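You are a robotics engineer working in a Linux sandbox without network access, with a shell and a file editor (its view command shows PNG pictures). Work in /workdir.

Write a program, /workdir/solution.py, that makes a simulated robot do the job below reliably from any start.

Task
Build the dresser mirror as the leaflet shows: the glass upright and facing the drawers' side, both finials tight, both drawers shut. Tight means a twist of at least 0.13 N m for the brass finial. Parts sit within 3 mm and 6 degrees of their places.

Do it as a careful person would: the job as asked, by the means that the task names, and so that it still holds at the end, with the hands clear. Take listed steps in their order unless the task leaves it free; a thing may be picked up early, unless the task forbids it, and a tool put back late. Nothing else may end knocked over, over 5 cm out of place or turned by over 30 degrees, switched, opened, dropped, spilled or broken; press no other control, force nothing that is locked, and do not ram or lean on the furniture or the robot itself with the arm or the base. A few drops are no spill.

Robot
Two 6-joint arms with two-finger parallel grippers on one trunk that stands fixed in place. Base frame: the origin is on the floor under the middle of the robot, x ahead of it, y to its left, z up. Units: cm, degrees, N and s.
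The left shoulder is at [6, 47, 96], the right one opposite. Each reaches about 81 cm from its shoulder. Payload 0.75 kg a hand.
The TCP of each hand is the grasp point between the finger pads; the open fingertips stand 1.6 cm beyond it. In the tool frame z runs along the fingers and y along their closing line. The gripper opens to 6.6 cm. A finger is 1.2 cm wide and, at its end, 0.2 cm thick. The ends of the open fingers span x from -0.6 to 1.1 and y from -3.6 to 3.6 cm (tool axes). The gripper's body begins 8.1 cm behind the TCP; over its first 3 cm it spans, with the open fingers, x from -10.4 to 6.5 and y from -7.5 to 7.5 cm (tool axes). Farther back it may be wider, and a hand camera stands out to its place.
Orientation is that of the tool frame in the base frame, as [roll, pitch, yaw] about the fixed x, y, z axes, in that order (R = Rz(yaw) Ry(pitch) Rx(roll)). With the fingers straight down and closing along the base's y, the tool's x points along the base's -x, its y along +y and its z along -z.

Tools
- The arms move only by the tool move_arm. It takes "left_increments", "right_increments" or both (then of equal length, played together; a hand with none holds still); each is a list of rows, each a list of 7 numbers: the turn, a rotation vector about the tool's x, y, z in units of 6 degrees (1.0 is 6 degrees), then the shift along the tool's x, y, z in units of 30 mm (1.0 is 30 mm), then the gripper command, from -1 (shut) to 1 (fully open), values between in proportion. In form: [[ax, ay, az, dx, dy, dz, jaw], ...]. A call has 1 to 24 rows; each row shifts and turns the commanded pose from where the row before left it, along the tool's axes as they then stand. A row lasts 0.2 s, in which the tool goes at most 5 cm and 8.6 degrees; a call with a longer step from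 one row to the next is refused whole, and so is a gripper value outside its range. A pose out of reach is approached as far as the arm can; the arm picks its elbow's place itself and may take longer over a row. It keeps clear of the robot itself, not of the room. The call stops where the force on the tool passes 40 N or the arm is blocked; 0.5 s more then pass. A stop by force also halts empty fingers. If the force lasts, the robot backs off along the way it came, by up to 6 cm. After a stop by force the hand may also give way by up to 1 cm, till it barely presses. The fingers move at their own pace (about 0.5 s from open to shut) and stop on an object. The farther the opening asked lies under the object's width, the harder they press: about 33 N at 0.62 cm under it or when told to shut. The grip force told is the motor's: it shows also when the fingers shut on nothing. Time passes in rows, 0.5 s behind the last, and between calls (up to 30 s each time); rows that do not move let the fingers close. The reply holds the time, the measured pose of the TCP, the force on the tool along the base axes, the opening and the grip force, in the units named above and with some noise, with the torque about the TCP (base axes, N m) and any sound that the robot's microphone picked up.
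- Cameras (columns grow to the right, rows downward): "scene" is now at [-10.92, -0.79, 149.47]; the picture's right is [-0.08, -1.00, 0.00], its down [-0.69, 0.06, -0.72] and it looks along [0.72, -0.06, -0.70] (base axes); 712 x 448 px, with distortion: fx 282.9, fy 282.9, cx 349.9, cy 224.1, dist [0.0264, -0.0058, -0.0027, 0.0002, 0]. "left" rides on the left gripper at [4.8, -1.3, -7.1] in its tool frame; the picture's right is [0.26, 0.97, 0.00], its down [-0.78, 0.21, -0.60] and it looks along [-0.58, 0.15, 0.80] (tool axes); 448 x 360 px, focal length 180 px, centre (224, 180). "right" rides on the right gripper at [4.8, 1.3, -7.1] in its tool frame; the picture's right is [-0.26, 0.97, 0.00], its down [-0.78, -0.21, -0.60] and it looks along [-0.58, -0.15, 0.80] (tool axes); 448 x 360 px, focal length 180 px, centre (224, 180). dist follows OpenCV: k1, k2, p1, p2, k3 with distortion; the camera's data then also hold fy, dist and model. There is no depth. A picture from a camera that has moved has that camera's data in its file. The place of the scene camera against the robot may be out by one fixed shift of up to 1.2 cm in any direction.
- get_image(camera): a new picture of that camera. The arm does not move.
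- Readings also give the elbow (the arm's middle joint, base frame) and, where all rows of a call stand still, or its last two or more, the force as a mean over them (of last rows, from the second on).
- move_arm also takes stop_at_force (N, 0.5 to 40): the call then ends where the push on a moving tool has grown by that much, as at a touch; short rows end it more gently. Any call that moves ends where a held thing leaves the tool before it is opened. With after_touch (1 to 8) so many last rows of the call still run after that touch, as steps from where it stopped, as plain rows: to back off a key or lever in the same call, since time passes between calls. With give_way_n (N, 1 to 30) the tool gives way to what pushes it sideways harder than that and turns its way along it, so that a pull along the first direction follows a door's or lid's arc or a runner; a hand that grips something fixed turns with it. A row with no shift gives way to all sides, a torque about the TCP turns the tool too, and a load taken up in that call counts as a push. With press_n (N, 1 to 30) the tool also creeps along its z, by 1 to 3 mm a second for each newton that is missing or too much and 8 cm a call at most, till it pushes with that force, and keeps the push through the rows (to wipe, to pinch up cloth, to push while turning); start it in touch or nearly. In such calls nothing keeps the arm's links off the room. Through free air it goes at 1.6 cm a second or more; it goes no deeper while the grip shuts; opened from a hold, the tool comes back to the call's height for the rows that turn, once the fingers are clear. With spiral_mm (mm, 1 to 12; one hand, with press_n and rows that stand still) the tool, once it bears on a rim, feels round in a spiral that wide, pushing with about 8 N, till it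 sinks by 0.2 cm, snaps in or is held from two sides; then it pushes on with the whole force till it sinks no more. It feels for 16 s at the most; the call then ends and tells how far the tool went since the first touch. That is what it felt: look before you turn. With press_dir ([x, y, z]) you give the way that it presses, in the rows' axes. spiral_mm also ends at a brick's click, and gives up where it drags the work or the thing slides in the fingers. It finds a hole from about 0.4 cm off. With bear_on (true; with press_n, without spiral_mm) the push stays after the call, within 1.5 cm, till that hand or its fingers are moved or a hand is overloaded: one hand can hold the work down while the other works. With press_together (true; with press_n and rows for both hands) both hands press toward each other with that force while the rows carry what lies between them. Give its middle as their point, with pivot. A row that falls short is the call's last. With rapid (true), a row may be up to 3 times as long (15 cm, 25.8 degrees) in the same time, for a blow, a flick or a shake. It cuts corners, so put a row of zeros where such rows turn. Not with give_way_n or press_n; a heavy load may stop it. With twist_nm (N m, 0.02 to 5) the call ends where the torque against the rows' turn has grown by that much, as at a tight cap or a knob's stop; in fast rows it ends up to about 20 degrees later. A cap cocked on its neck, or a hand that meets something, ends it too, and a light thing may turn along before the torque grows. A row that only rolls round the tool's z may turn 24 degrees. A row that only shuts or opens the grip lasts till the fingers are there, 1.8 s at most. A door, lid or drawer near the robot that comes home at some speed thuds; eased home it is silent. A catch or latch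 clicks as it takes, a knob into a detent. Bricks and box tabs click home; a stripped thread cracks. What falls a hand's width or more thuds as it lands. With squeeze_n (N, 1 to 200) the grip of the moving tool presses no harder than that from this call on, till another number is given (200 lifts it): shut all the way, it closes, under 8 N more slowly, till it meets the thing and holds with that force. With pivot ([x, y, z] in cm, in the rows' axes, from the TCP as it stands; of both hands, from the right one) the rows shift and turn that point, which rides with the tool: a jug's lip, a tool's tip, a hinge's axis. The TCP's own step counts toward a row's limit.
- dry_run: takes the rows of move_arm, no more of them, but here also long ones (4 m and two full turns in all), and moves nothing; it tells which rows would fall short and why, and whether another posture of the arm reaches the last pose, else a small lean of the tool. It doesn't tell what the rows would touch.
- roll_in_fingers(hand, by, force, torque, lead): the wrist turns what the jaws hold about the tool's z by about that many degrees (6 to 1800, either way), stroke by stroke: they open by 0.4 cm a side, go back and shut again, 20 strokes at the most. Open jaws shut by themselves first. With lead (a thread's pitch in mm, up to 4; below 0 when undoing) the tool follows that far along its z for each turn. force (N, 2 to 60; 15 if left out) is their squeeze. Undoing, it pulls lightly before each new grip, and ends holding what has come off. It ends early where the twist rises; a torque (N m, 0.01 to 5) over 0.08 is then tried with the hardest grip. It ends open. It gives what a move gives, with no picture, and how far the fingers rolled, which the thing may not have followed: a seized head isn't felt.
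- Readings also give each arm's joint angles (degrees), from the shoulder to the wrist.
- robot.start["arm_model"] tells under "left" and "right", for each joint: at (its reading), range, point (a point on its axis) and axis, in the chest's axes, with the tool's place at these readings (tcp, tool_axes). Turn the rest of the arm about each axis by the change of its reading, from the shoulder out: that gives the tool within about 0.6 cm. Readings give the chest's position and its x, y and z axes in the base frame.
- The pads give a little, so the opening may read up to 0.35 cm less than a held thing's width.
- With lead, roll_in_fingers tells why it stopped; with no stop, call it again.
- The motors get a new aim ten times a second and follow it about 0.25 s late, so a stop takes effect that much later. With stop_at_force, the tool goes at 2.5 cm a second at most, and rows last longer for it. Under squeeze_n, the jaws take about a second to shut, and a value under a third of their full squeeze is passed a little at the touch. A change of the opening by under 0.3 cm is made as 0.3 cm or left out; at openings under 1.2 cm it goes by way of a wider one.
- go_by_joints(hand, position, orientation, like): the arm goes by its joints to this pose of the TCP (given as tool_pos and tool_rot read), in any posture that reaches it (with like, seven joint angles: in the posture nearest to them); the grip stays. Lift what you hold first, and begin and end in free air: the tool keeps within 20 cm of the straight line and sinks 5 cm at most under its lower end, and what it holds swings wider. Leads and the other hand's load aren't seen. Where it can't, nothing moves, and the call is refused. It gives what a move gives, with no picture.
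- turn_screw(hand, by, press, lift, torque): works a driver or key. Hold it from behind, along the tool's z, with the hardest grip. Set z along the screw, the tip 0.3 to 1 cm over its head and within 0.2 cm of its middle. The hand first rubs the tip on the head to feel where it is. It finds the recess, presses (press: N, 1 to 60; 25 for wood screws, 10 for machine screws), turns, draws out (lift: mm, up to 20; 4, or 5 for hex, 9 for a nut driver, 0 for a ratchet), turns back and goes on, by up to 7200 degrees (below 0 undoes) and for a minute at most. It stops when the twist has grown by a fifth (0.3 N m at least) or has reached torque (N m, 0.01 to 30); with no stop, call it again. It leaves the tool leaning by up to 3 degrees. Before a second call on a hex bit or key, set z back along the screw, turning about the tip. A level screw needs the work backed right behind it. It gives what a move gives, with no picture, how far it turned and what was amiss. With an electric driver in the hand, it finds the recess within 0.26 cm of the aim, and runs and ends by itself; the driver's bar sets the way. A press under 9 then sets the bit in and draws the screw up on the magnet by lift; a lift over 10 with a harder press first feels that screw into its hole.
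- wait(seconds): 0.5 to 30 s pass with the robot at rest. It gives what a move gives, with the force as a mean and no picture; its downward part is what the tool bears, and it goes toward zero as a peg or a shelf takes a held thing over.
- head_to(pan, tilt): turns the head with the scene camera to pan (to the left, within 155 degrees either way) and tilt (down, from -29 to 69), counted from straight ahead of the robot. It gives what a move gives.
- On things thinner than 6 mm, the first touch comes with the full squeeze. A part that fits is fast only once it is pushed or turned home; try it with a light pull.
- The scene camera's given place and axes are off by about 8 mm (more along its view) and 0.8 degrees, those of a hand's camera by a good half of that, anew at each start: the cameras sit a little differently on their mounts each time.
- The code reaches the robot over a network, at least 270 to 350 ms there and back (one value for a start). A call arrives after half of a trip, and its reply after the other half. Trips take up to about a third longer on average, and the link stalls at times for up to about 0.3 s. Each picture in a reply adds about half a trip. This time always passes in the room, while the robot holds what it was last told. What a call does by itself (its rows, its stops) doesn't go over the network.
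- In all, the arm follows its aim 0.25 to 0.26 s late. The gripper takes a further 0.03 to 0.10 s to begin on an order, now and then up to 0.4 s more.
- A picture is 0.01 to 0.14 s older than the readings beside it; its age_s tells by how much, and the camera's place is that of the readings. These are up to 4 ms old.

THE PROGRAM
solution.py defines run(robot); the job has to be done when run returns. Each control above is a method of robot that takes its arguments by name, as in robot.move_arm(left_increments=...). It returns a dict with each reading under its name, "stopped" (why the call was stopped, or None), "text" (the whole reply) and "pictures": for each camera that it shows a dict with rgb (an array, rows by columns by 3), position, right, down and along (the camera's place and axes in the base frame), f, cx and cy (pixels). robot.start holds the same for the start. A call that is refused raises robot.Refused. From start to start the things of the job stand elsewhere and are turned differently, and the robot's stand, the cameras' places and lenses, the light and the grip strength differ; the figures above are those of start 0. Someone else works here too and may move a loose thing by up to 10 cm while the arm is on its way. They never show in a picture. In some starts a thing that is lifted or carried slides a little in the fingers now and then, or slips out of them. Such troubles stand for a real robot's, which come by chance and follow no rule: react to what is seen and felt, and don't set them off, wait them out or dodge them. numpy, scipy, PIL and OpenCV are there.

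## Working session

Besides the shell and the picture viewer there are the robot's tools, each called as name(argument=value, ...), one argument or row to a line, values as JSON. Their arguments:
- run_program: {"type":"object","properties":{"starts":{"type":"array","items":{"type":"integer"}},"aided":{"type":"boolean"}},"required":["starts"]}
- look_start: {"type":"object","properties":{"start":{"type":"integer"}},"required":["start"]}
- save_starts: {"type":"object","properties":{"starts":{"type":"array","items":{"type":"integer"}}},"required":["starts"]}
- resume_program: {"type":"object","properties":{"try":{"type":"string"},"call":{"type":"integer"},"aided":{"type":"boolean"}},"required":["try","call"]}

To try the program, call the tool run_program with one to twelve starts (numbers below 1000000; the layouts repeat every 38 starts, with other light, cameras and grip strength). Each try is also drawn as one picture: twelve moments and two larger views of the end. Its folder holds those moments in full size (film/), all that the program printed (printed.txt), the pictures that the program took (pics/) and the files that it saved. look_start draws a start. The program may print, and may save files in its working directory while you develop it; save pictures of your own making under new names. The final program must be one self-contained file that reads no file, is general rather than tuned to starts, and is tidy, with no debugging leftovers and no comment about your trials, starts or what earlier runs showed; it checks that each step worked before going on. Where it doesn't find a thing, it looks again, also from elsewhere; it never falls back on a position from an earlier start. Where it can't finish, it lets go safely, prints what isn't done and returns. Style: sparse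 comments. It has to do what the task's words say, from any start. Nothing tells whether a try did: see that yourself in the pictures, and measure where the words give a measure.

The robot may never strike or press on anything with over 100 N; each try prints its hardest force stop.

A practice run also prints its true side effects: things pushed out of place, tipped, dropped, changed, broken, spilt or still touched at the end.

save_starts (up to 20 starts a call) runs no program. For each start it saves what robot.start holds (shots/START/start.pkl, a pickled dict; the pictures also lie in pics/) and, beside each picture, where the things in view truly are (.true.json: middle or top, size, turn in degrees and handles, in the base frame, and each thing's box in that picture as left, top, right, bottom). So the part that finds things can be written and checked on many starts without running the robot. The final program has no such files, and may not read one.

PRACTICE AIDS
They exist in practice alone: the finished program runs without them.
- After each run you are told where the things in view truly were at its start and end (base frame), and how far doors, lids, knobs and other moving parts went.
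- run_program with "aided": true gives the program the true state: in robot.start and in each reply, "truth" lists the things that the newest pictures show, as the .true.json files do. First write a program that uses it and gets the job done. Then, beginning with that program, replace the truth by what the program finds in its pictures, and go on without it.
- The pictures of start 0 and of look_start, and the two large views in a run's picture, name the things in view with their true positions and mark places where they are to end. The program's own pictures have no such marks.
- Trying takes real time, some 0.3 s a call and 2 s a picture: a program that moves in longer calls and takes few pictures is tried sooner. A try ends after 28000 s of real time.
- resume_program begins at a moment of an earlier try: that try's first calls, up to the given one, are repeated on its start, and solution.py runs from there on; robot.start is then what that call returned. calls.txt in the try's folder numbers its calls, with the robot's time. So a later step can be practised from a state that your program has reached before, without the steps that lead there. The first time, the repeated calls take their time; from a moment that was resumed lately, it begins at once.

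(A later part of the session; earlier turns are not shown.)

View /tmp/m.png

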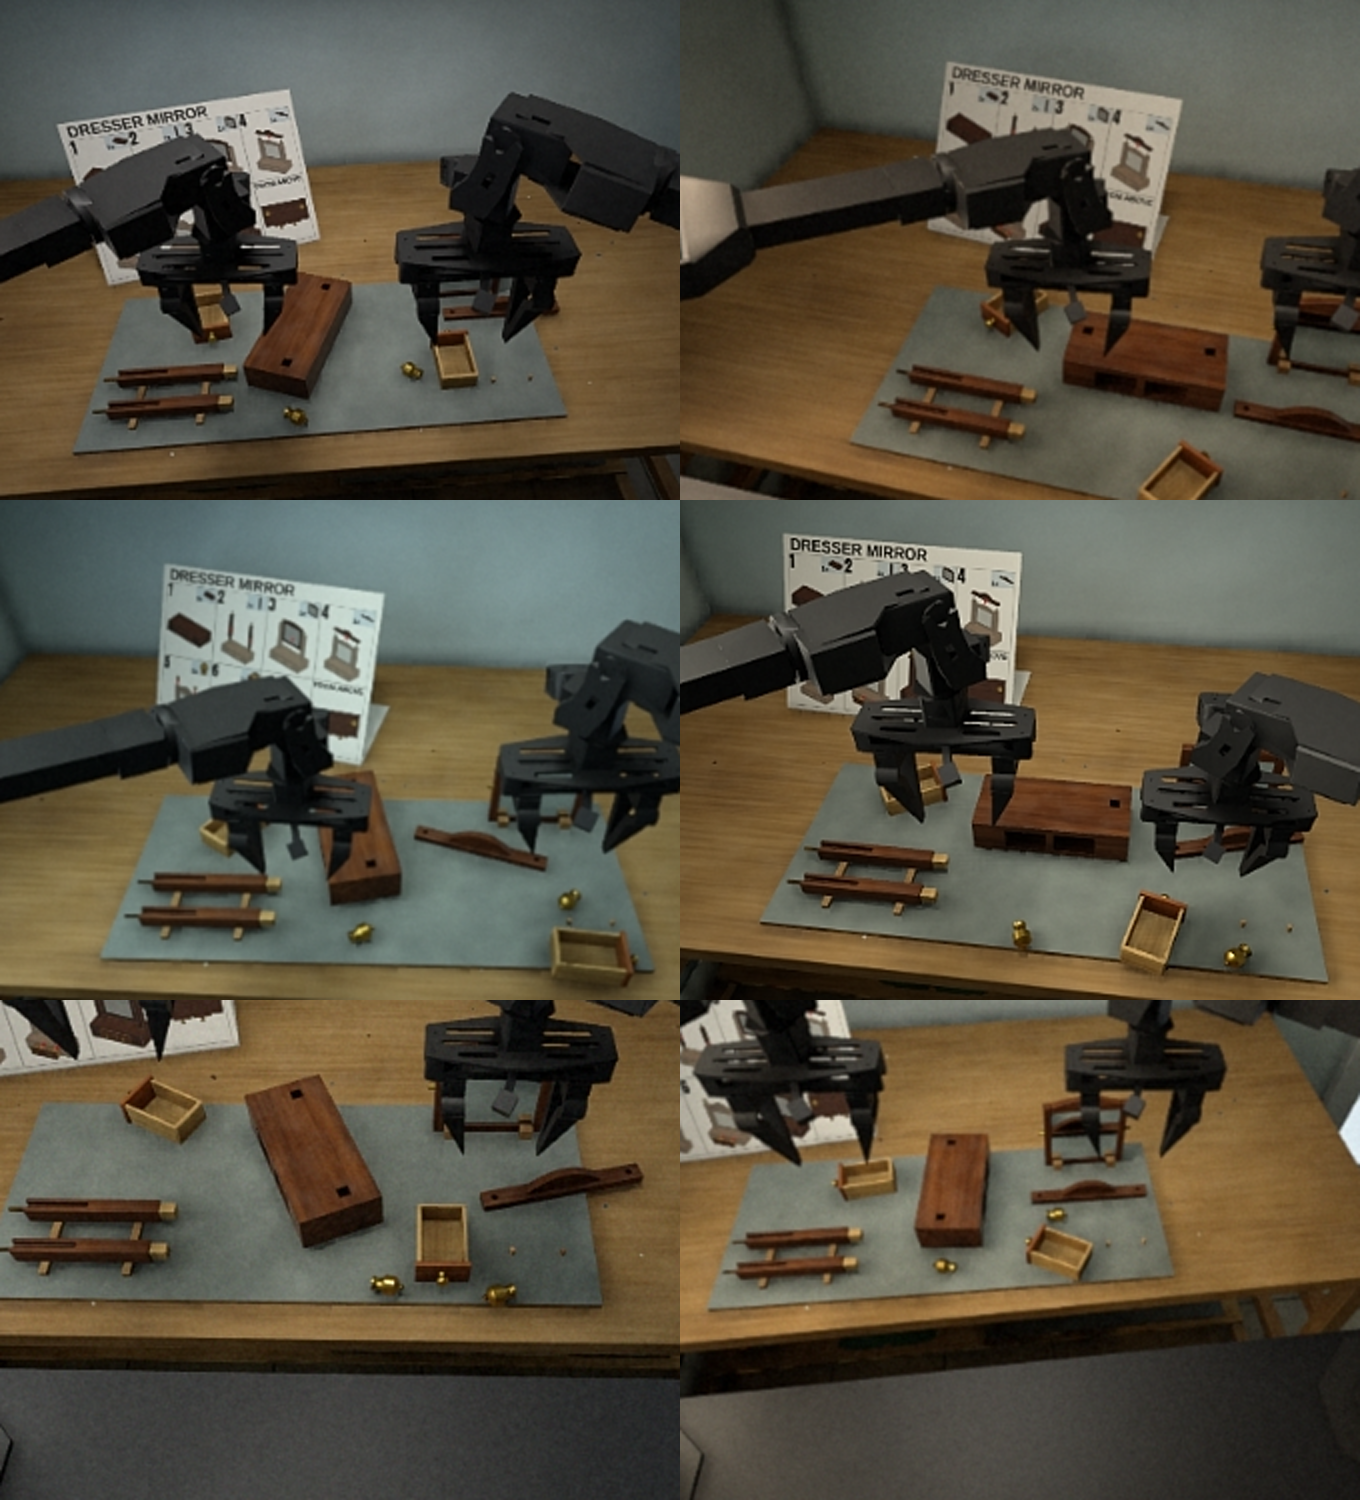

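View /tmp/m2.png

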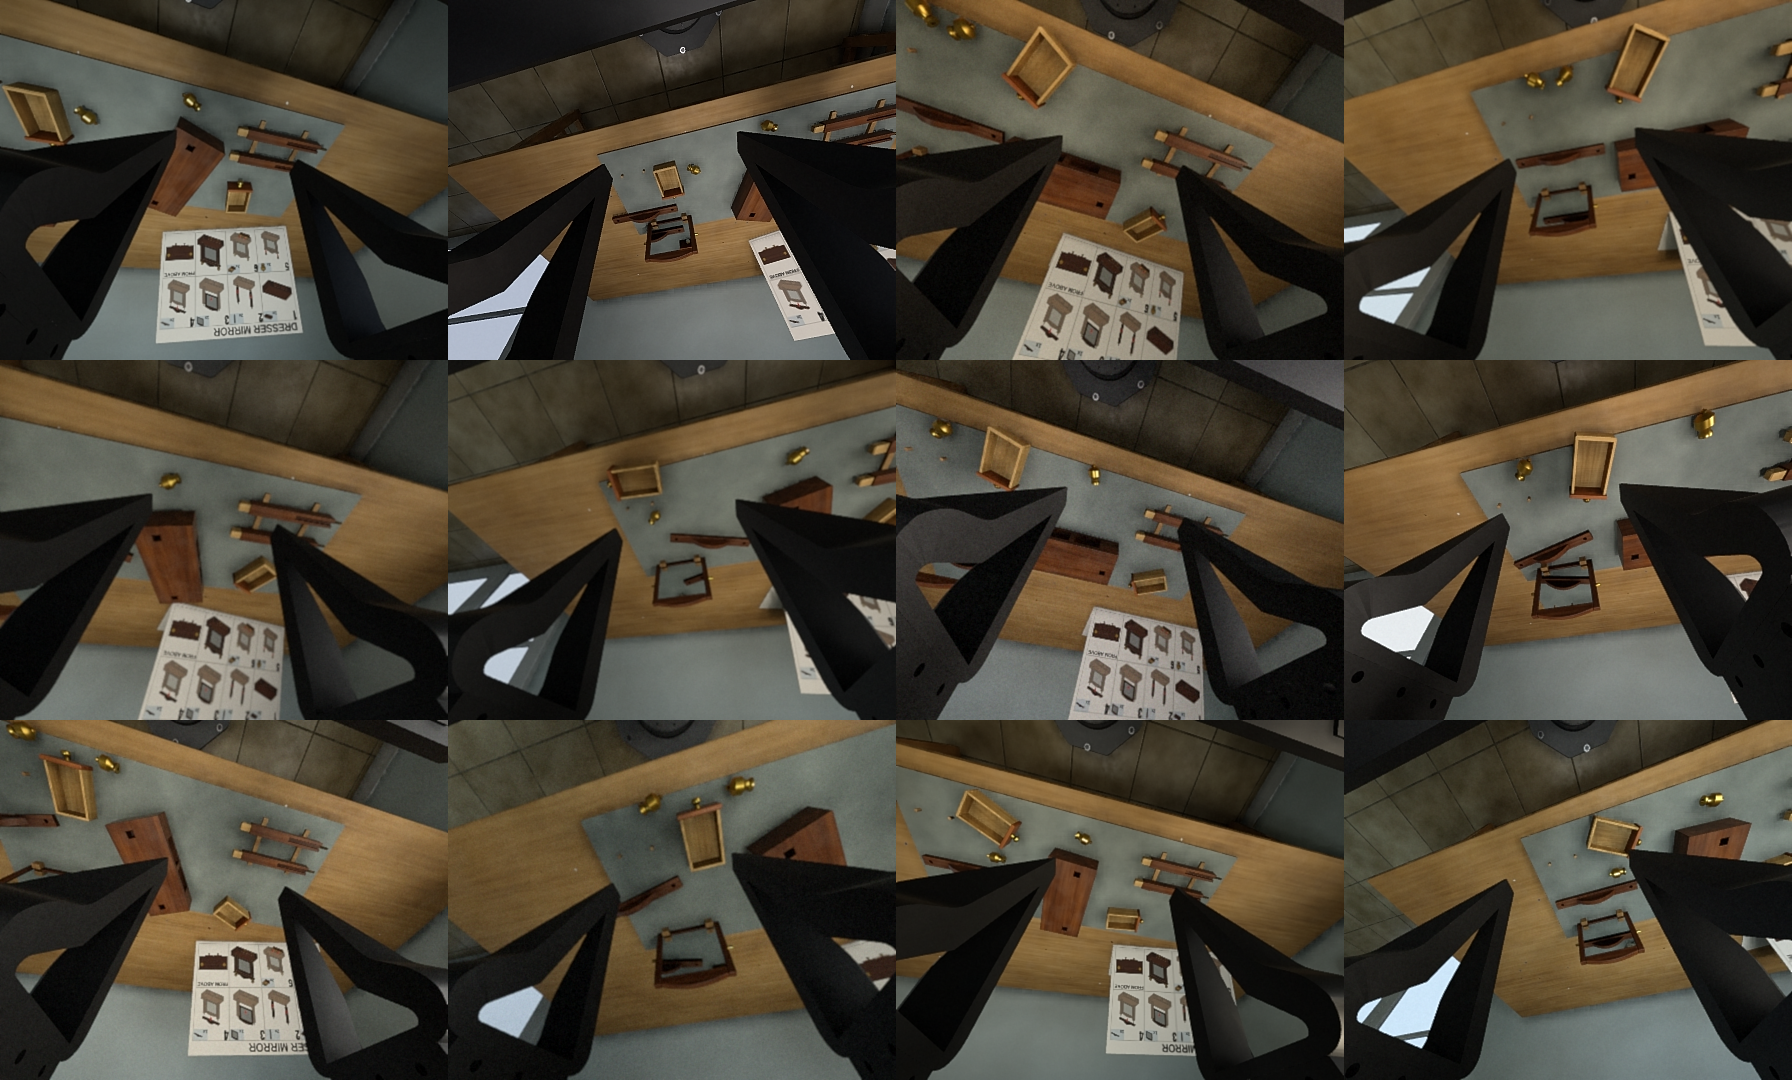

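```bash
mkdir -p /workdir/dev && cd /workdir/dev && cat > kin.py <<'E'
import numpy as np
from scipy.spatial.transform import Rotation as Rot

def unit(v):
    v=np.asarray(v,float); return v/np.linalg.norm(v)
def rot(v):
    return Rot.from_rotvec(np.asarray(v,float)).as_matrix()
def logr(R):
    return Rot.from_matrix(R).as_rotvec()
def pose(R,p):
    T=np.eye(4); T[:3,:3]=R; T[:3,3]=p; return T
def inv(T):
    return pose(T[:3,:3].T,-T[:3,:3].T@T[:3,3])
def rpy(a):
    return Rot.from_euler('xyz',a,degrees=True).as_matrix()
def frame(z,x):
    z=unit(z); x=np.asarray(x,float); x=unit(x-z*(x@z)); return np.column_stack([x,np.cross(z,x),z])
class Kin:
    def __init__(s,m,chest=(0,0,96.0)):
        k=[0,1,3,4,5,6]
        s.at=np.radians(np.array(m['at'])[k]); s.rng=np.radians(np.array(m['range'])[k])
        s.pt=np.array(m['point'])[k]+chest; s.ax=np.array([unit(a) for a in np.array(m['axis'])[k]])
        A=np.array(m['tool_axes']).T
        s.T0=pose(Rot.from_matrix(A).as_matrix(),np.array(m['tcp'])+chest)
    def fk(s,q,full=False):
        T=np.eye(4); P=[];A=[]
        for i in range(6):
            P.append(T[:3,:3]@s.pt[i]+T[:3,3]); A.append(T[:3,:3]@s.ax[i])
            R=rot(s.ax[i]*(q[i]-s.at[i])); T=T@pose(R,s.pt[i]-R@s.pt[i])
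        T=T@s.T0
        return (T,np.array(P),np.array(A)) if full else T
E
cat > /tmp/k.py <<'E'
import sys; sys.path.insert(0,'/workdir/dev')
from kin import *
import pickle
np.set_printoptions(precision=3,suppress=True)
for s in [0,1,2]:
  d=pickle.load(open(f'/workdir/shots/{s}/start.pkl','rb'))
  for h in ['left','right']:
    k=Kin(d['arm_model'][h])
    T,P,A=k.fk(np.radians([0,0,90,0,0,0]),True)
    print(s,h); print(np.hstack([P,A])); print(T[:3])
    Tt=pose(rpy(d[h+'_tool_rot']),d[h+'_tool_pos'])
    p=d['pictures'][h]
    C=pose(np.column_stack([p['right'],p['down'],p['along']]),p['position'])
    print('cam',(inv(Tt)@C)[:3],p['f'])
  p=d['pictures']['scene']; print({a:b for a,b in p.items() if a!='rgb'})
E
python3 /tmp/k.py
```

```text
0 left
[[  6.     47.     91.2     0.      0.     -1.   ]
 [  6.     47.     96.      0.      1.      0.   ]
 [ 11.958  46.994 125.999   0.      1.      0.   ]
 [ 31.96   46.998 125.994  -1.     -0.      0.   ]
 [ 41.957  47.002 125.992   0.      1.      0.   ]
 [ 52.428  46.997 125.989  -1.     -0.      0.   ]]
[[  0.001  -0.      1.     61.929]
 [ -0.001   1.      0.     46.995]
 [ -1.     -0.001   0.001 125.995]]
cam [[ 0.256 -0.776 -0.577  4.778]
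 [ 0.967  0.206  0.151 -1.214]
 [ 0.002 -0.596  0.803 -7.14 ]] 179.5
0 right
[[  6.    -47.     91.19    0.      0.      1.   ]
 [  6.    -47.     96.      0.      1.      0.   ]
 [ 11.957 -47.    125.999   0.      1.     -0.   ]
 [ 31.952 -47.005 125.998   1.      0.     -0.   ]
 [ 41.954 -47.004 126.001   0.      1.     -0.   ]
 [ 52.425 -46.997 125.996   1.     -0.     -0.   ]]
[[  0.001   0.      1.     61.925]
 [  0.001   1.     -0.    -46.999]
 [ -1.      0.001   0.001 126.011]]
cam [[-0.257 -0.776 -0.576  4.865]
 [ 0.966 -0.206 -0.154  1.271]
 [ 0.001 -0.596  0.803 -7.141]] 179.5
{'position': array([-10.92,  -0.79, 149.47]), 'right': array([-0.081, -0.997,  0.   ]), 'down': array([-0.694,  0.056, -0.718]), 'along': array([ 0.716, -0.058, -0.696]), 'f': 282.9, 'cx': 349.9, 'cy': 224.1, 'fy': 282.9, 'dist': array([ 0.026, -0.006, -0.003,  0.   ,  0.   ]), 'model': 'radial', 'age_s': 0.117}
1 left
[[  6.     47.     91.2     0.      0.     -1.   ]
 [  6.     47.     96.     -0.      1.      0.   ]
 [ 11.951  46.999 125.998  -0.      1.     -0.   ]
 [ 31.953  47.006 126.004  -1.     -0.     -0.   ]
 [ 41.948  47.    126.003  -0.      1.     -0.   ]
 [ 52.419  47.001 126.005  -1.     -0.     -0.   ]]
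[[  0.001  -0.      1.     61.92 ]
 [ -0.001   1.      0.     46.993]
 [ -1.     -0.001   0.001 126.018]]
cam [[ 0.255 -0.776 -0.577  4.894]
 [ 0.967  0.204  0.152 -1.245]
 [-0.    -0.597  0.802 -7.093]] 179.5
1 right
[[  6.    -47.     91.19    0.      0.      1.   ]
 [  6.    -47.     96.     -0.      1.      0.   ]
 [ 11.953 -47.002 125.997  -0.      1.     -0.   ]
 [ 31.958 -47.003 126.      1.     -0.      0.   ]
 [ 41.959 -46.996 126.001  -0.      1.      0.   ]
 [ 52.43  -47.    125.996   1.     -0.      0.   ]]
[[  0.001  -0.      1.     61.93 ]
 [  0.001   1.      0.    -47.002]
 [ -1.      0.001   0.001 126.007]]
cam [[-0.257 -0.776 -0.576  4.806]
 [ 0.966 -0.206 -0.153  1.149]
 [ 0.001 -0.596  0.803 -7.183]] 179.5
{'position': array([-11.78,  -0.99, 148.28]), 'right': array([-0.109, -0.994,  0.   ]), 'down': array([-0.776,  0.085, -0.625]), 'along': array([ 0.621, -0.068, -0.781]), 'f': 276.4, 'cx': 349.9, 'cy': 224.1, 'fy': 276.4, 'dist': array([ 0.026, -0.006, -0.003,  0.   ,  0.   ]), 'model': 'radial', 'age_s': 0.08}
2 left
[[  6.     47.     91.2     0.      0.     -1.   ]
 [  6.     47.     96.      0.      1.      0.   ]
 [ 11.954  46.997 125.996   0.      1.      0.   ]
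 [ 31.952  47.003 126.001  -1.     -0.     -0.   ]
 [ 41.959  47.    126.004   0.      1.      0.   ]
 [ 52.44   47.003 125.997  -1.      0.      0.   ]]
[[  0.001   0.      1.     61.931]
 [ -0.001   1.     -0.     47.   ]
 [ -1.     -0.001   0.001 126.005]]
cam [[ 0.257 -0.776 -0.576  4.85 ]
 [ 0.966  0.205  0.155 -1.204]
 [-0.002 -0.596  0.803 -7.141]] 179.5
2 right
[[  6.    -47.     91.19    0.      0.      1.   ]
 [  6.    -47.     96.      0.      1.      0.   ]
 [ 11.953 -47.    126.003   0.      1.      0.   ]
 [ 31.95  -47.004 126.001   1.     -0.     -0.   ]
 [ 41.956 -46.999 126.004   0.      1.      0.   ]
 [ 52.437 -47.001 126.004   1.     -0.      0.   ]]
[[  0.001   0.      1.     61.938]
 [  0.001   1.     -0.    -47.004]
 [ -1.      0.001   0.001 126.017]]
cam [[-0.255 -0.776 -0.577  4.853]
 [ 0.967 -0.205 -0.151  1.195]
 [-0.001 -0.597  0.803 -7.191]] 179.5
{'position': array([-11.06,   2.24, 149.6 ]), 'right': array([ 0.226, -0.974,  0.   ]), 'down': array([-0.668, -0.155, -0.727]), 'along': array([ 0.708,  0.165, -0.686]), 'f': 321.5, 'cx': 349.9, 'cy': 224.1, 'fy': 321.4, 'dist': array([ 0.026, -0.006, -0.003,  0.   ,  0.   ]), 'model': 'radial', 'age_s': 0.025}
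```

```bash
cd /workdir/dev && cat > base0.py <<'E'
import math, time, pickle
import numpy as np, cv2
from scipy.spatial.transform import Rotation as Rot
np.set_printoptions(precision=2,suppress=True,linewidth=200)
def unit(v):
    v=np.asarray(v,float); return v/np.linalg.norm(v)
def rot(v):
    return cv2.Rodrigues(np.asarray(v,float))[0]
def logr(R):
    return Rot.from_matrix(R).as_rotvec()
def pose(R,p):
    T=np.eye(4); T[:3,:3]=R; T[:3,3]=p; return T
def inv(T):
    return pose(T[:3,:3].T,-T[:3,:3].T@T[:3,3])
def rpy(a):
    return Rot.from_euler('xyz',a,degrees=True).as_matrix()
def frame(z,x):
    z=unit(z); x=np.asarray(x,float); x=unit(x-z*(x@z)); return np.column_stack([x,np.cross(z,x),z])
def Rx(a): c,s=math.cos(a),math.sin(a); return np.array([[1,0,0],[0,c,-s],[0,s,c]])
def Ry(a): c,s=math.cos(a),math.sin(a); return np.array([[c,0,s],[0,1,0],[-s,0,c]])
def Rz(a): c,s=math.cos(a),math.sin(a); return np.array([[c,-s,0],[s,c,0],[0,0,1]])
SIDE={'left':1,'right':-1}
LO=np.radians([-175,-104,2,-175,-105,-175]); HI=np.radians([175,70,178,175,126,175])
UP=math.hypot(5.955,30); UA=math.atan2(5.955,30); FORE=30.0; HAND=19.975
TOOL=np.array([[0,0,1.],[0,1,0],[-1,0,0]])
def fk(h,q):
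    s=-SIDE[h]
    R=Rz(s*q[0]); p=np.array([6,47.*SIDE[h],96])
    R=R@Ry(q[1]); p=p+R@[5.955,0,30]
    R=R@Ry(q[2]-math.pi/2); p=p+R@[FORE,0,0]
    R=R@Rx(s*q[3])@Ry(q[4])@Rx(s*q[5])
    return pose(R@TOOL,p+R@[HAND,0,0])
def ik(h,T):
    s=-SIDE[h]
    w=T[:3,3]-HAND*T[:3,2]-[6,47.*SIDE[h],96]
    yaw=math.atan2(w[1],w[0]); r=math.hypot(w[0],w[1]); d=math.hypot(r,w[2])
    c=(UP*UP+d*d-FORE*FORE)/(2*UP*d)
    if abs(c)>=1: return []
    a=math.atan2(r,w[2])-math.acos(c)
    b=math.atan2(r-UP*math.sin(a),w[2]-UP*math.cos(a))
    q1=a-UA; q2=b-q1
    M=(Rz(yaw)@Ry(b-math.pi/2)).T@T[:3,:3]@TOOL.T
    out=[]
    for g in (1,-1):
        q4=g*math.acos(max(-1,min(1,M[0,0])))
        q3=math.atan2(g*M[1,0],-g*M[2,0]); q5=math.atan2(g*M[0,1],g*M[0,2])
        out.append(np.array([s*yaw,q1,q2,s*q3,q4,s*q5]))
    return out
def margin(q): return float(np.degrees(np.minimum(q-LO,HI-q).min()))
CAM={h:pose(Rot.from_matrix(np.array([[0.256*SIDE[h],-0.776,-0.5765],[0.9665,0.205*SIDE[h],0.153*SIDE[h]],[0,-0.5965,0.803]])).as_matrix(),[4.84,-1.22*SIDE[h],-7.14]) for h in SIDE}
class Bot:
    def __init__(s,robot):
        s.r=robot; s.last=robot.start; s.jaw={'left':1,'right':1}; s.log=[]
    def T(s,h): return pose(rpy(s.last[h+'_tool_rot']),s.last[h+'_tool_pos'])
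    def q(s,h): return np.radians(np.array(s.last[h+'_joint angles'])[[0,1,3,4,5,6]])
    def call(s,name,**k):
        r=getattr(s.r,name)(**k)
        s.last={**s.last,**r}; s.rep=r
        return r
    def rows(s,h,poses,start=None):
        A=s.T(h) if start is None else start; out=[]
        for B in poses:
            D=inv(A)@B
            out.append([*(np.degrees(logr(D[:3,:3]))/6),*(D[:3,3]/3),s.jaw[h]]); A=B
        return [[float(v) for v in r] for r in out]
    def go(s,h,T,**k):
        sols=[q for q in ik(h,T) if margin(q)>3]
        if not sols: print('unreachable',h,T[:3,3],[np.degrees(q) for q in ik(h,T)]); return None
        q0=s.q(h); q=min(sols,key=lambda q:np.abs(q-q0).sum())
        return s.call('go_by_joints',hand=h,position=[float(v) for v in T[:3,3]],orientation=[float(v) for v in Rot.from_matrix(T[:3,:3]).as_euler('xyz',degrees=True)],like=[float(v) for v in np.insert(np.degrees(q),2,0)])
    def line(s,h,T,step=3.,**k):
        A=s.T(h); D=inv(A)@T; w=logr(D[:3,:3])
        n=int(max(1,math.ceil(np.linalg.norm(D[:3,3])/step),math.ceil(np.degrees(np.linalg.norm(w))/7)))
        rows=s.rows(h,[A@pose(rot(w*i/n),D[:3,3]*i/n) for i in range(1,n+1)])
        for i in range(0,n,24): r=s.call('move_arm',**{h+'_increments':rows[i:i+24]},**k)
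        return r
    def snap(s,c,tag):
        r=s.call('get_image',camera=c)
        s.log.append((tag,c,{k:v for k,v in s.last.items() if k!='pictures'},r['pictures'][c]))
        cv2.imwrite(f'v_{tag}.png',r['pictures'][c]['rgb'][...,::-1])
        return r['pictures'][c]
    def view(s,h,tgt,d,dist,pix=(224,120),low=80):
        d=unit(d); best=None; q0=s.q(h)
        ray=unit([(pix[0]-224)/180,(pix[1]-180)/180,1]); F=frame(ray,[1,0,0])
        for a in np.radians(np.arange(0,360,10)):
            C=pose(frame(d,[0.3,0.2,0.9] if abs(d[2])<.9 else [1,0,0])@Rz(a)@F.T,np.array(tgt)-d*dist)
            T=C@inv(CAM[h])
            if T[2,3]<low: continue
            for q in ik(h,T):
                if margin(q)>8:
                    c=np.abs(q-q0).sum()*0.3+3*T[2,2]+abs(q[3])
                    if best is None or c<best[0]: best=(c,T)
        return None if best is None else best[1]
E
cat > ex1.py <<'E'
def run(robot):
    b=Bot(robot)
    print([ (t['name'],t['centre'],t['yaw']) for t in robot.start.get('truth',[])])
    for i in range(3):
        r=b.call('move_arm',left_increments=[[0,0,0,0,0,0,1]]*2); print(r['text'] if i==0 else r['left_tool_pos'], r.keys())
    def shot(h,tag,*a,**k):
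        T=b.view(h,*a,**k)
        if T is None: print('no view',tag); return
        try:
            r=b.go(h,T)
        except robot.Refused as e:
            print(tag,e); return
        print(tag,r['clock'],T[:3,3],r[h+'_tool_pos'],r['stopped'],r[h+'_joint angles'],r[h+'_contact_force'])
        b.snap(h,tag)
    b.go('right',pose(rpy([180,0,180]),[30,-40,112]))
    b.go('left',pose(rpy([180,0,180]),[30,45,112]))
    b.snap('scene','scene')
    shot('left','leaf0',[74,38,88],[1,-.16,-.45],24,low=90)
    shot('left','leaf1',[75,46,92],[1,-.16,-.45],15,low=90)
    shot('left','leaf2',[73,30,92],[1,-.16,-.45],15,low=90)
    shot('left','leaf3',[72,46,83],[1,-.16,-.7],16,low=86)
    shot('left','leaf4',[70,30,83],[1,-.16,-.7],16,low=86)
    shot('left','up0',[38,36,77],[0,0,-1],18,low=82)
    shot('left','up1',[38,43,77],[0,0,-1],13,low=81)
    shot('left','up2',[38,29,77],[0,0,-1],13,low=81)
    shot('left','up3',[38,43,77],[0,-1,-1],13,low=80)
    shot('left','up4',[38,36,77],[1,0,-1],16,low=80)
    shot('left','pl0',[51,11,80],[0.3,0,-1],20,low=86)
    shot('left','pl1',[51,19,80.7],[0,0,-1],13,low=83)
    shot('left','pl2',[46,11,78],[1,-.3,-.8],17,low=82)
    shot('left','dr0',[34,7,77],[0,0,-1],15,low=82)
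    shot('left','dr1',[34,7,77],[0,-1,-1],15,low=82)
    b.go('left',pose(rpy([180,0,180]),[30,45,112]))
    shot('right','fin0',[41,-18,76],[0,0,-1],12,low=80)
    shot('right','fin1',[41,-18,76],[1,0,-1],12,low=80)
    shot('right','fin2',[41,-18,76],[0,1,-1],12,low=80)
    shot('right','rail0',[49,-14,77],[0.4,0,-1],18,low=83)
    shot('right','mir0',[58,-14,82],[1,0,-.6],20,low=85)
    shot('right','mir1',[58,-14,86],[0.3,0,-1],18,low=92)
    shot('right','mir2',[58,-20,84],[0.3,1,-.7],16,low=85)
    pickle.dump(b.log,open('log.pkl','wb'))
E
cat base0.py ex1.py > ../solution.py; python3 -c "
exec(open('base0.py').read())
d=pickle.load(open('../shots/0/start.pkl','rb'))
for h in SIDE:
    q=np.radians(np.array(d[h+'_joint angles'])[[0,1,3,4,5,6]]); T=fk(h,q); print(T,d[h+'_tool_pos'],np.degrees(q),np.degrees(ik(h,T)))
    q=np.array([.3,.2,1.2,.5,.7,-.9]); print(np.array(ik(h,fk(h,q))))
    import kin; print(kin.Kin(d['arm_model'][h]).fk(q)-fk(h,q))
"
```

```text
[[ -1.     0.    -0.01  33.  ]
 [  0.     1.     0.01  12.81]
 [  0.01   0.01  -1.   103.87]
 [  0.     0.     0.     1.  ]] [33.02, 12.79, 103.91] [51.7 15.7 73.2  0.  91.9 51.6] [[  51.7   15.7   73.2    0.    91.9   51.6]
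 [  51.7   15.7   73.2 -180.   -91.9 -128.4]]
[[ 0.3   0.2   1.2   0.5   0.7  -0.9 ]
 [ 0.3   0.2   1.2  -2.64 -0.7   2.24]]
[[-0.   -0.    0.   -0.  ]
 [-0.    0.   -0.   -0.01]
 [-0.   -0.    0.   -0.  ]
 [ 0.    0.    0.    0.  ]]
[[ -1.    -0.    -0.01  26.27]
 [ -0.     1.    -0.01 -12.17]
 [  0.01  -0.01  -1.   109.13]
 [  0.     0.     0.     1.  ]] [26.3, -12.19, 109.16] [59.8  9.7 71.6  0.  99.5 59.6] [[  59.8    9.7   71.6    0.    99.5   59.6]
 [  59.8    9.7   71.6 -180.   -99.5 -120.4]]
[[ 0.3   0.2   1.2   0.5   0.7  -0.9 ]
 [ 0.3   0.2   1.2  -2.64 -0.7   2.24]]
[[ 0.    0.    0.   -0.  ]
 [ 0.    0.    0.    0.  ]
 [-0.    0.    0.    0.01]
 [ 0.    0.    0.    0.  ]]
```

run_program(
  starts=[33],
  aided=true,
)

```text
start 33: the program ran to its end; ended at 71 s after 49 calls; force stops 1, the hardest at 40 N; side effects: none; picture: runs/004_start33/film.png
truly, at the start (base frame, cm): mirror plinth middle [51.1, 11.2, 77.8], turned -89.0 degrees; mirror upright middle [35.2, 35.5, 76.8], turned -43.0 degrees; trinket drawer middle [58.0, 30.5, 76.7], turned -133.0 degrees; mirror upright middle [41.2, 35.5, 76.8], turned -43.0 degrees; trinket drawer middle [33.9, 7.3, 76.7], turned -8.0 degrees; framed mirror middle [57.9, -13.7, 82.0], turned -89.0 degrees; crest rail middle [48.9, -13.8, 76.7], turned -89.0 degrees; brass finial middle [41.2, -17.8, 76.1], turned 124.0 degrees; brass finial middle [41.8, 1.7, 76.1], turned -30.0 degrees; mirror project board middle [46.1, 11.2, 75.2], turned -89.0 degrees; mirror leaflet middle [79.3, 37.1, 87.3], turned -99.0 degrees
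truly, at the end (base frame, cm): mirror plinth middle [51.1, 11.0, 77.8], turned -89.0 degrees; mirror upright middle [34.8, 35.4, 76.8], turned -47.0 degrees; trinket drawer middle [58.0, 30.5, 76.7], turned -133.0 degrees; mirror upright middle [39.0, 35.9, 76.8], turned -5.0 degrees; trinket drawer middle [33.9, 7.3, 76.7], turned -8.0 degrees; framed mirror middle [57.9, -13.7, 82.0], turned -89.0 degrees; crest rail middle [48.9, -13.8, 76.7], turned -89.0 degrees; brass finial middle [43.3, -9.3, 76.1], turned 148.0 degrees; brass finial middle [42.0, 1.9, 76.1], turned 37.0 degrees; mirror project board middle [46.1, 11.2, 75.2], turned -89.0 degrees
91] [69.4, 45.93, 95.93] None [0.4, 30.2, 0.0, 78.2, 4.0, 24.2, -39.0] [-12.7, -1.4, -1.5]
leaf2 14.3 [68.06 31.38 96.94] [67.75, 31.66, 95.92] None [13.6, 30.7, 0.0, 77.4, 2.8, 24.7, -0.4] [-13.0, 3.4, -1.1]
leaf3 16.4 [67.03 46.09 89.34] [67.11, 45.93, 89.23] None [0.8, 33.8, 0.0, 81.1, 1.6, 27.3, -36.6] [2.2, -0.4, 2.3]
leaf4 18.4 [65.24 31.38 89.36] [64.88, 31.66, 88.5] None [14.1, 34.3, 0.0, 81.3, 3.3, 27.8, 0.5] [-11.8, 3.1, -0.3]
up0 20.8 [40.47 35.5  86.66] [40.35, 35.57, 85.17] None [17.1, 24.9, 0.0, 99.0, 2.3, 75.9, -8.3] [10.3, -2.6, -3.2]
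up1 22.6 [40.51 42.94 81.66] [40.6, 42.72, 81.72] None [6.1, 25.9, 0.0, 105.1, 1.9, 67.2, -9.9] [3.2, -0.9, 3.3]
up2 24.6 [40.15 27.69 81.66] [39.84, 28.0, 81.28] None [29.4, 32.5, 0.0, 94.1, -0.2, 72.2, -14.9] [-9.5, 6.1, 1.6]
up3 27.0 [39.92 45.15 81.44] [39.38, 44.99, 80.18] None [-12.6, 30.4, 0.0, 108.9, 29.5, 69.4, -89.1] [10.5, 2.2, -4.4]
up4 29.9 [34.09 37.33 83.93] [33.8, 37.46, 83.15] None [18.6, -3.3, 0.0, 152.3, 17.0, 1.8, 16.1] [6.8, -3.3, -3.7]
pl0 33.3 [49.76 12.2  91.8 ] [49.62, 12.52, 91.04] None [35.9, 40.8, 0.0, 56.9, 7.0, 77.5, 48.6] [-13.3, 10.2, -3.0]
pl1 35.1 [52.66 20.89 85.36] [52.71, 20.84, 85.12] None [23.0, 47.2, 0.0, 58.1, 17.1, 80.6, 53.9] [1.3, 0.5, 2.7]
pl2 37.6 [40.66 15.01 84.06] [51.51, 17.72, 83.81] stopped (left hand): the force on the tool passed its limit at 40 N (the readings are from after the stop); the commanded pose is now the measured one [29.1, 34.6, 0.0, 84.8, 14.6, 44.0, 55.2] [-10.4, 6.6, 1.0]
dr0 39.6 [35.97  8.57 83.66] [35.89, 8.97, 83.08] None [44.6, 36.2, 0.0, 82.9, 19.7, 64.5, 60.7] [-6.2, 6.3, 0.7]
dr1 42.9 [34.43  9.96 83.46] [33.9, 10.27, 81.55] None [43.5, 27.2, 0.0, 105.7, 36.4, 38.8, -78.5] [7.7, -7.3, -3.8]
no view fin0
fin1 48.1 [ 40.13 -17.36  80.31] [40.19, -17.53, 80.24] None [50.9, 27.9, 0.0, 108.5, -41.5, 37.1, 56.8] [0.6, 0.8, 4.4]
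fin2 51.6 [ 41.42 -18.83  80.34] [41.08, -18.94, 79.95] None [27.6, 29.7, 0.0, 105.9, -140.2, -42.1, 83.1] [-4.6, -1.7, 1.3]
rail0 55.5 [ 46.26 -16.34  86.31] [45.47, -16.96, 83.74] None [35.1, 26.7, 0.0, 99.1, -170.5, -35.7, -99.2] [0.2, -0.6, -4.1]
mir0 63.0 [ 49.29 -13.84  90.15] [49.1, -14.18, 89.48] None [47.7, 27.2, 0.0, 93.3, 132.2, -41.5, -117.7] [-6.6, -7.8, 0.8]
mir1 66.2 [ 52.98 -14.92  94.58] [52.62, -14.98, 92.42] None [40.0, 27.3, 0.0, 83.4, 156.6, -43.3, 16.9] [-1.9, -2.6, -3.5]
mir2 70.0 [ 56.7  -24.79  90.35] [56.38, -24.77, 89.66] None [12.3, 33.0, 0.0, 81.5, 42.1, 55.3, -93.5] [-10.4, -1.7, -0.1]
```

```bash
cd /workdir/runs/004_start33 && ls . pics film | head -100; head -c 3500 printed.txt; head -20 calls.txt; cat > /workdir/dev/mont.py <<'E'
import sys,cv2,numpy as np
def mont(files,out,cols=2,scale=2.0,flip=False,gamma=0.7):
    ims=[]
    for f in files:
        im=cv2.imread(f) if isinstance(f,str) else f
        if im is None: continue
        if flip: im=im[::-1,::-1]
        im=cv2.resize(im,None,fx=scale,fy=scale,interpolation=cv2.INTER_CUBIC)
        im=(255*(im/255.)**gamma).astype(np.uint8)
        if isinstance(f,str): cv2.putText(im,f.split('/')[-1],(5,15),0,.5,(0,255,255),1)
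        ims.append(im)
    H=max(i.shape[0] for i in ims); W=max(i.shape[1] for i in ims)
    ims=[cv2.copyMakeBorder(i,0,H-i.shape[0],0,W-i.shape[1],0) for i in ims]
    while len(ims)%cols: ims.append(np.zeros_like(ims[0]))
    cv2.imwrite(out,np.vstack([np.hstack(ims[i:i+cols]) for i in range(0,len(ims),cols)]))
if __name__=='__main__':
    mont(sys.argv[4:],'/tmp/m.png',int(sys.argv[1]),float(sys.argv[2]),sys.argv[3]=='1')
E
python3 /workdir/dev/mont.py 2 2 1 v_leaf1.png v_leaf2.png v_leaf3.png v_leaf4.png
```

```text
.:
calls.txt
film
film.png
log.pkl
pics
printed.txt
solution.py
v_dr0.png
v_dr1.png
v_fin1.png
v_fin2.png
v_leaf0.png
v_leaf1.png
v_leaf2.png
v_leaf3.png
v_leaf4.png
v_mir0.png
v_mir1.png
v_mir2.png
v_pl0.png
v_pl1.png
v_pl2.png
v_rail0.png
v_scene.png
v_up0.png
v_up1.png
v_up2.png
v_up3.png
v_up4.png

film:
00_0s.png
01_5s.png
02_7s.png
03_18s.png
04_25s.png
05_30s.png
06_35s.png
07_43s.png
08_48s.png
09_63s.png
10_70s.png
11_71s.png

pics:
000_left.json
000_left.png
000_right.json
000_right.png
000_scene.json
000_scene.png
007_scene.json
007_scene.png
009_left.json
009_left.png
011_left.json
011_left.png
014_left.json
014_left.png
016_left.json
016_left.png
019_left.json
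019_left.png
021_left.json
021_left.png
023_left.json
023_left.png
026_left.json
026_left.png
028_left.json
028_left.png
031_left.json
031_left.png
033_left.json
033_left.png
036_left.json
036_left.png
038_left.json
038_left.png
040_left.json
040_left.png
043_left.json
043_left.png
047_right.json
047_right.png
049_right.json
049_right.png
052_right.json
052_right.png
055_right.json
055_right.png
057_right.json
057_right.png
060_right.json
060_right.png
[('mirror plinth', [51.1, 11.2, 77.8], -89.0), ('mirror upright', [35.2, 35.5, 76.8], -43.0), ('trinket drawer', [58.0, 30.5, 76.7], -133.0), ('mirror upright', [41.2, 35.5, 76.8], -43.0), ('trinket drawer', [33.9, 7.3, 76.7], -8.0), ('framed mirror', [57.9, -13.7, 82.0], -89.0), ('crest rail', [48.9, -13.8, 76.7], -89.0), ('brass finial', [41.2, -17.8, 76.1], 124.0), ('brass finial', [41.8, 1.7, 76.1], -30.0), ('mirror project board', [46.1, 11.2, 75.2], -89.0), ('mirror leaflet', [79.3, 37.1, 87.3], -99.0)]
clock: 1.1
left_tool_pos: [44.5, 31.81, 101.32]
left_tool_rot: [179.6, -0.6, 179.9]
left_contact_force: [-2.4, 1.0, -0.6]
left_mean force: [-1.96, 0.88, -1.08]
left_moment: [-0.08, -0.05, -0.01]
left_grip_width: 6.61
left_finger_force: 0.2
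left_joint angles: [21.6, 11.4, 0.0, 84.2, -0.1, 85.1, 21.5]
left_elbow: [16.9, 42.71, 124.2]
right_tool_pos: [34.34, -8.48, 98.64]
right_tool_rot: [-179.4, -0.3, 180.0]
right_contact_force: [-0.2, -0.3, -0.6]
right_mean force: [-0.25, -0.02, 0.13]
right_moment: [-0.11, 0.02, -0.02]
right_grip_width: 6.61
right_finger_force: 0.2
right_joint angles: [53.7, 25.1, 0.0, 68.8, 0.0, 86.8, 53.6]
right_elbow: [16.71, -32.38, 120.63]
left joints allow a turn about the tool's z of: [190.0, -150.0]
chest position: [0.02, -0.01, 95.99]
chest axes: [[1.0, 0.0, 0.0], [0.0, 1.0, 0.0], [0.0, 0.0, 1.0]]
head pan, tilt: [12.6, 46.6] dict_keys(['stopped', 'text', 'clock', 'left_tool_pos', 'left_tool_rot', 'left_contact_force', 'left_mean force', 'left_moment', 'left_grip_width', 'left_finger_force', 'left_joint angles', 'left_elbow', 'right_tool_pos', 'right_tool_rot', 'right_contact_force', 'right_mean force', 'right_moment', 'right_grip_width', 'right_finger_force', 'right_joint angles', 'right_elbow', "left joints allow a turn about the tool's z of", 'chest position', 'chest axes', 'head pan, tilt', 'truth', 'pictures'])
[44.5, 31.8, 101.32] dict_keys(['stopped', 'text', 'clock', 'left_tool_pos', 'left_tool_rot', 'left_contact_force', 'left_mean force', 'left_moment', 'left_grip_width', 'left_finger_force', 'left_joint angles', 'left_elbow', 'right_tool_pos', 'right_tool_rot', 'right_contact_force', 'right_mean force', 'right_moment', 'right_grip_width', 'right_finger_force', 'right_joint angles', 'right_elbow', "left joints allow a turn about the tool's z of", 'chest position', 'chest axes', 'head pan, tilt', 'truth', 'pictures'])
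[44.5, 31.8, 101.33] dict_keys(['stopped', 'text', 'clock', 'left_tool_pos', 'left_tool_rot', 'left_contact_force', 'left_mean force', 'left_moment', 'left_grip_width', 'left_finger_force', 'left_joint angles', 'left_elbow', 'right_tool_pos', 'right_tool_rot', 'right_contact_force', 'right_mean force', 'right_moment', 'right_grip_width', 'right_finger_force', 'right_joint angles', 'right_elbow', "left joints allow a turn about the tool's z of", 'chest position', 'chest axes', 'head pan, tilt', 'truth', 'pictures'])
leaf0 10.3 [60.83 39.81 96.64] [60.66, 39.98, 96.39] None [7.5, 15.3, 0.0, 101.2, -1.8, 16.5, -18.9] [-0.8, 0.3, 3.4]
leaf1 12.3 [69.84 46.1  96.91] [69.4, 45.93, 95.93] None [0.4, 30.2, 0.0, 78.2, 4.0, 24.2, -39.0] [-12.7, -1.4, -1.5]
leaf2 14.3 [68.06 31.38 96.94] [67.75, 31.66, 95.92] None [13.6, 30.7, 0.0, 77.4, 2.8, 24.7, -0.4] [-13.0, 3.4, -1.1]
leaf3 16.4 [67.03 46.09 89.34] [67.11, 45.93, 89.23] None [0.8, 33.8, 0.0, 81.1, 1.6, 27.3, -36.6] [2.2, -0.4, 2.3]
leaf4 18.4 [65.24 31.38 89.36] [64.88, 31.66, 88.5] None [14.1, 34.3, 0.0, 81.3, 3.3, 27.8, 0.5] [-11.8, 3.1, 1 1.1 s move_arm
2 2.3 s move_arm
3 3.5 s move_arm
4 5.4 s go_by_joints
5 7.1 s go_by_joints
6 7.4 s get_image
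7 10.3 s go_by_joints
8 10.6 s get_image
9 12.3 s go_by_joints
10 12.7 s get_image
11 14.3 s go_by_joints
12 14.7 s get_image
13 16.4 s go_by_joints
14 16.7 s get_image
15 18.4 s go_by_joints
16 18.7 s get_image
17 20.8 s go_by_joints
18 21.1 s get_image
19 22.6 s go_by_joints
20 22.9 s get_image
```

View /tmp/m.png

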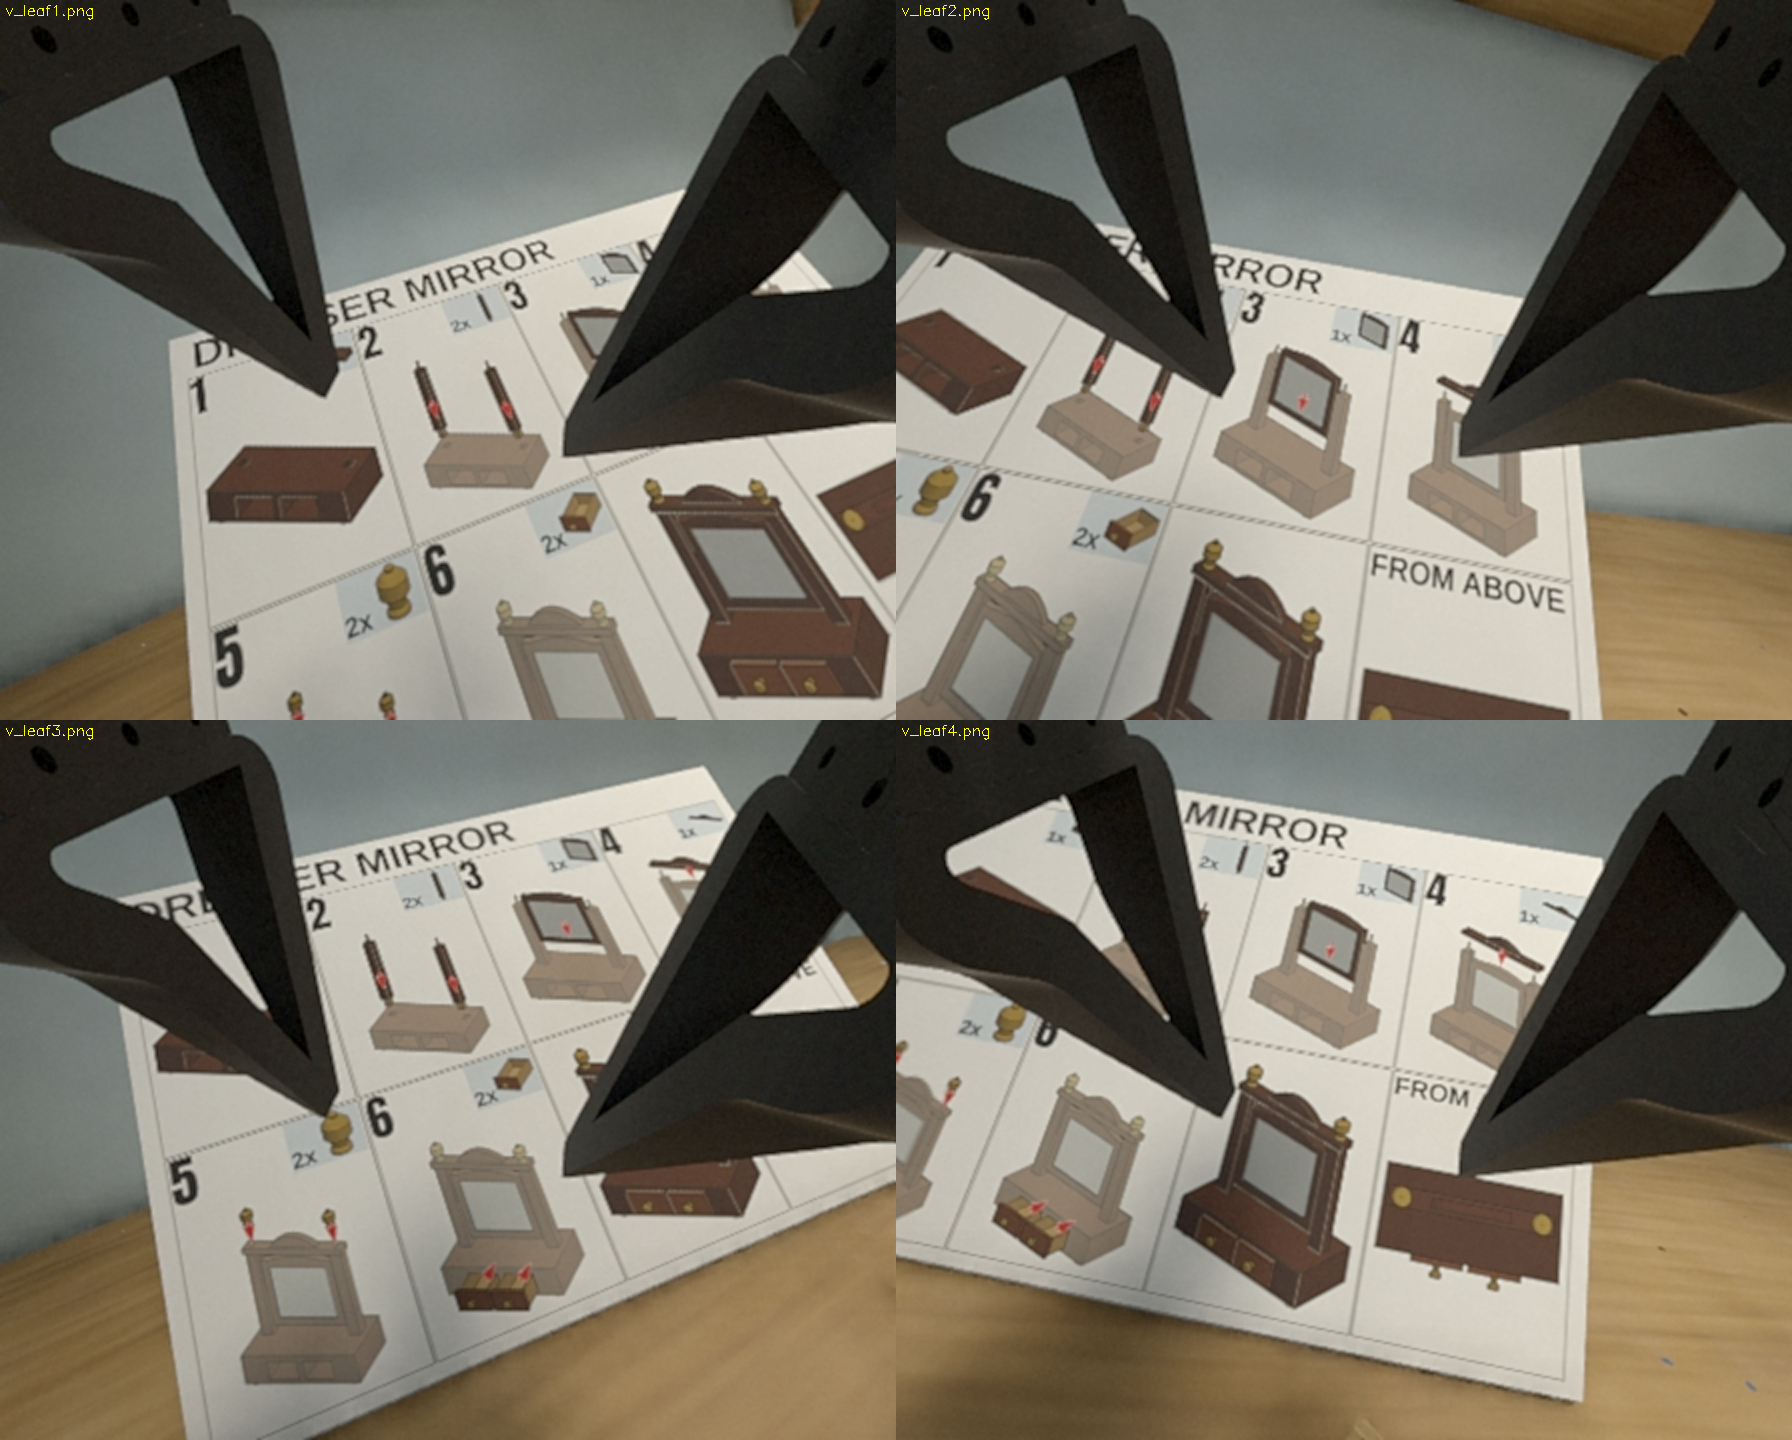

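```bash
cd /workdir/runs/004_start33 && python3 /workdir/dev/mont.py 2 2 1 v_up0.png v_up1.png v_up2.png v_up3.png && cp /tmp/m.png /tmp/m1.png && python3 /workdir/dev/mont.py 2 2 1 v_pl0.png v_pl1.png v_dr0.png v_dr1.png && cp /tmp/m.png /tmp/m2.png &&  python3 /workdir/dev/mont.py 2 2 1 v_fin1.png v_rail0.png v_mir0.png v_mir2.png
```

```text
(no output)
```

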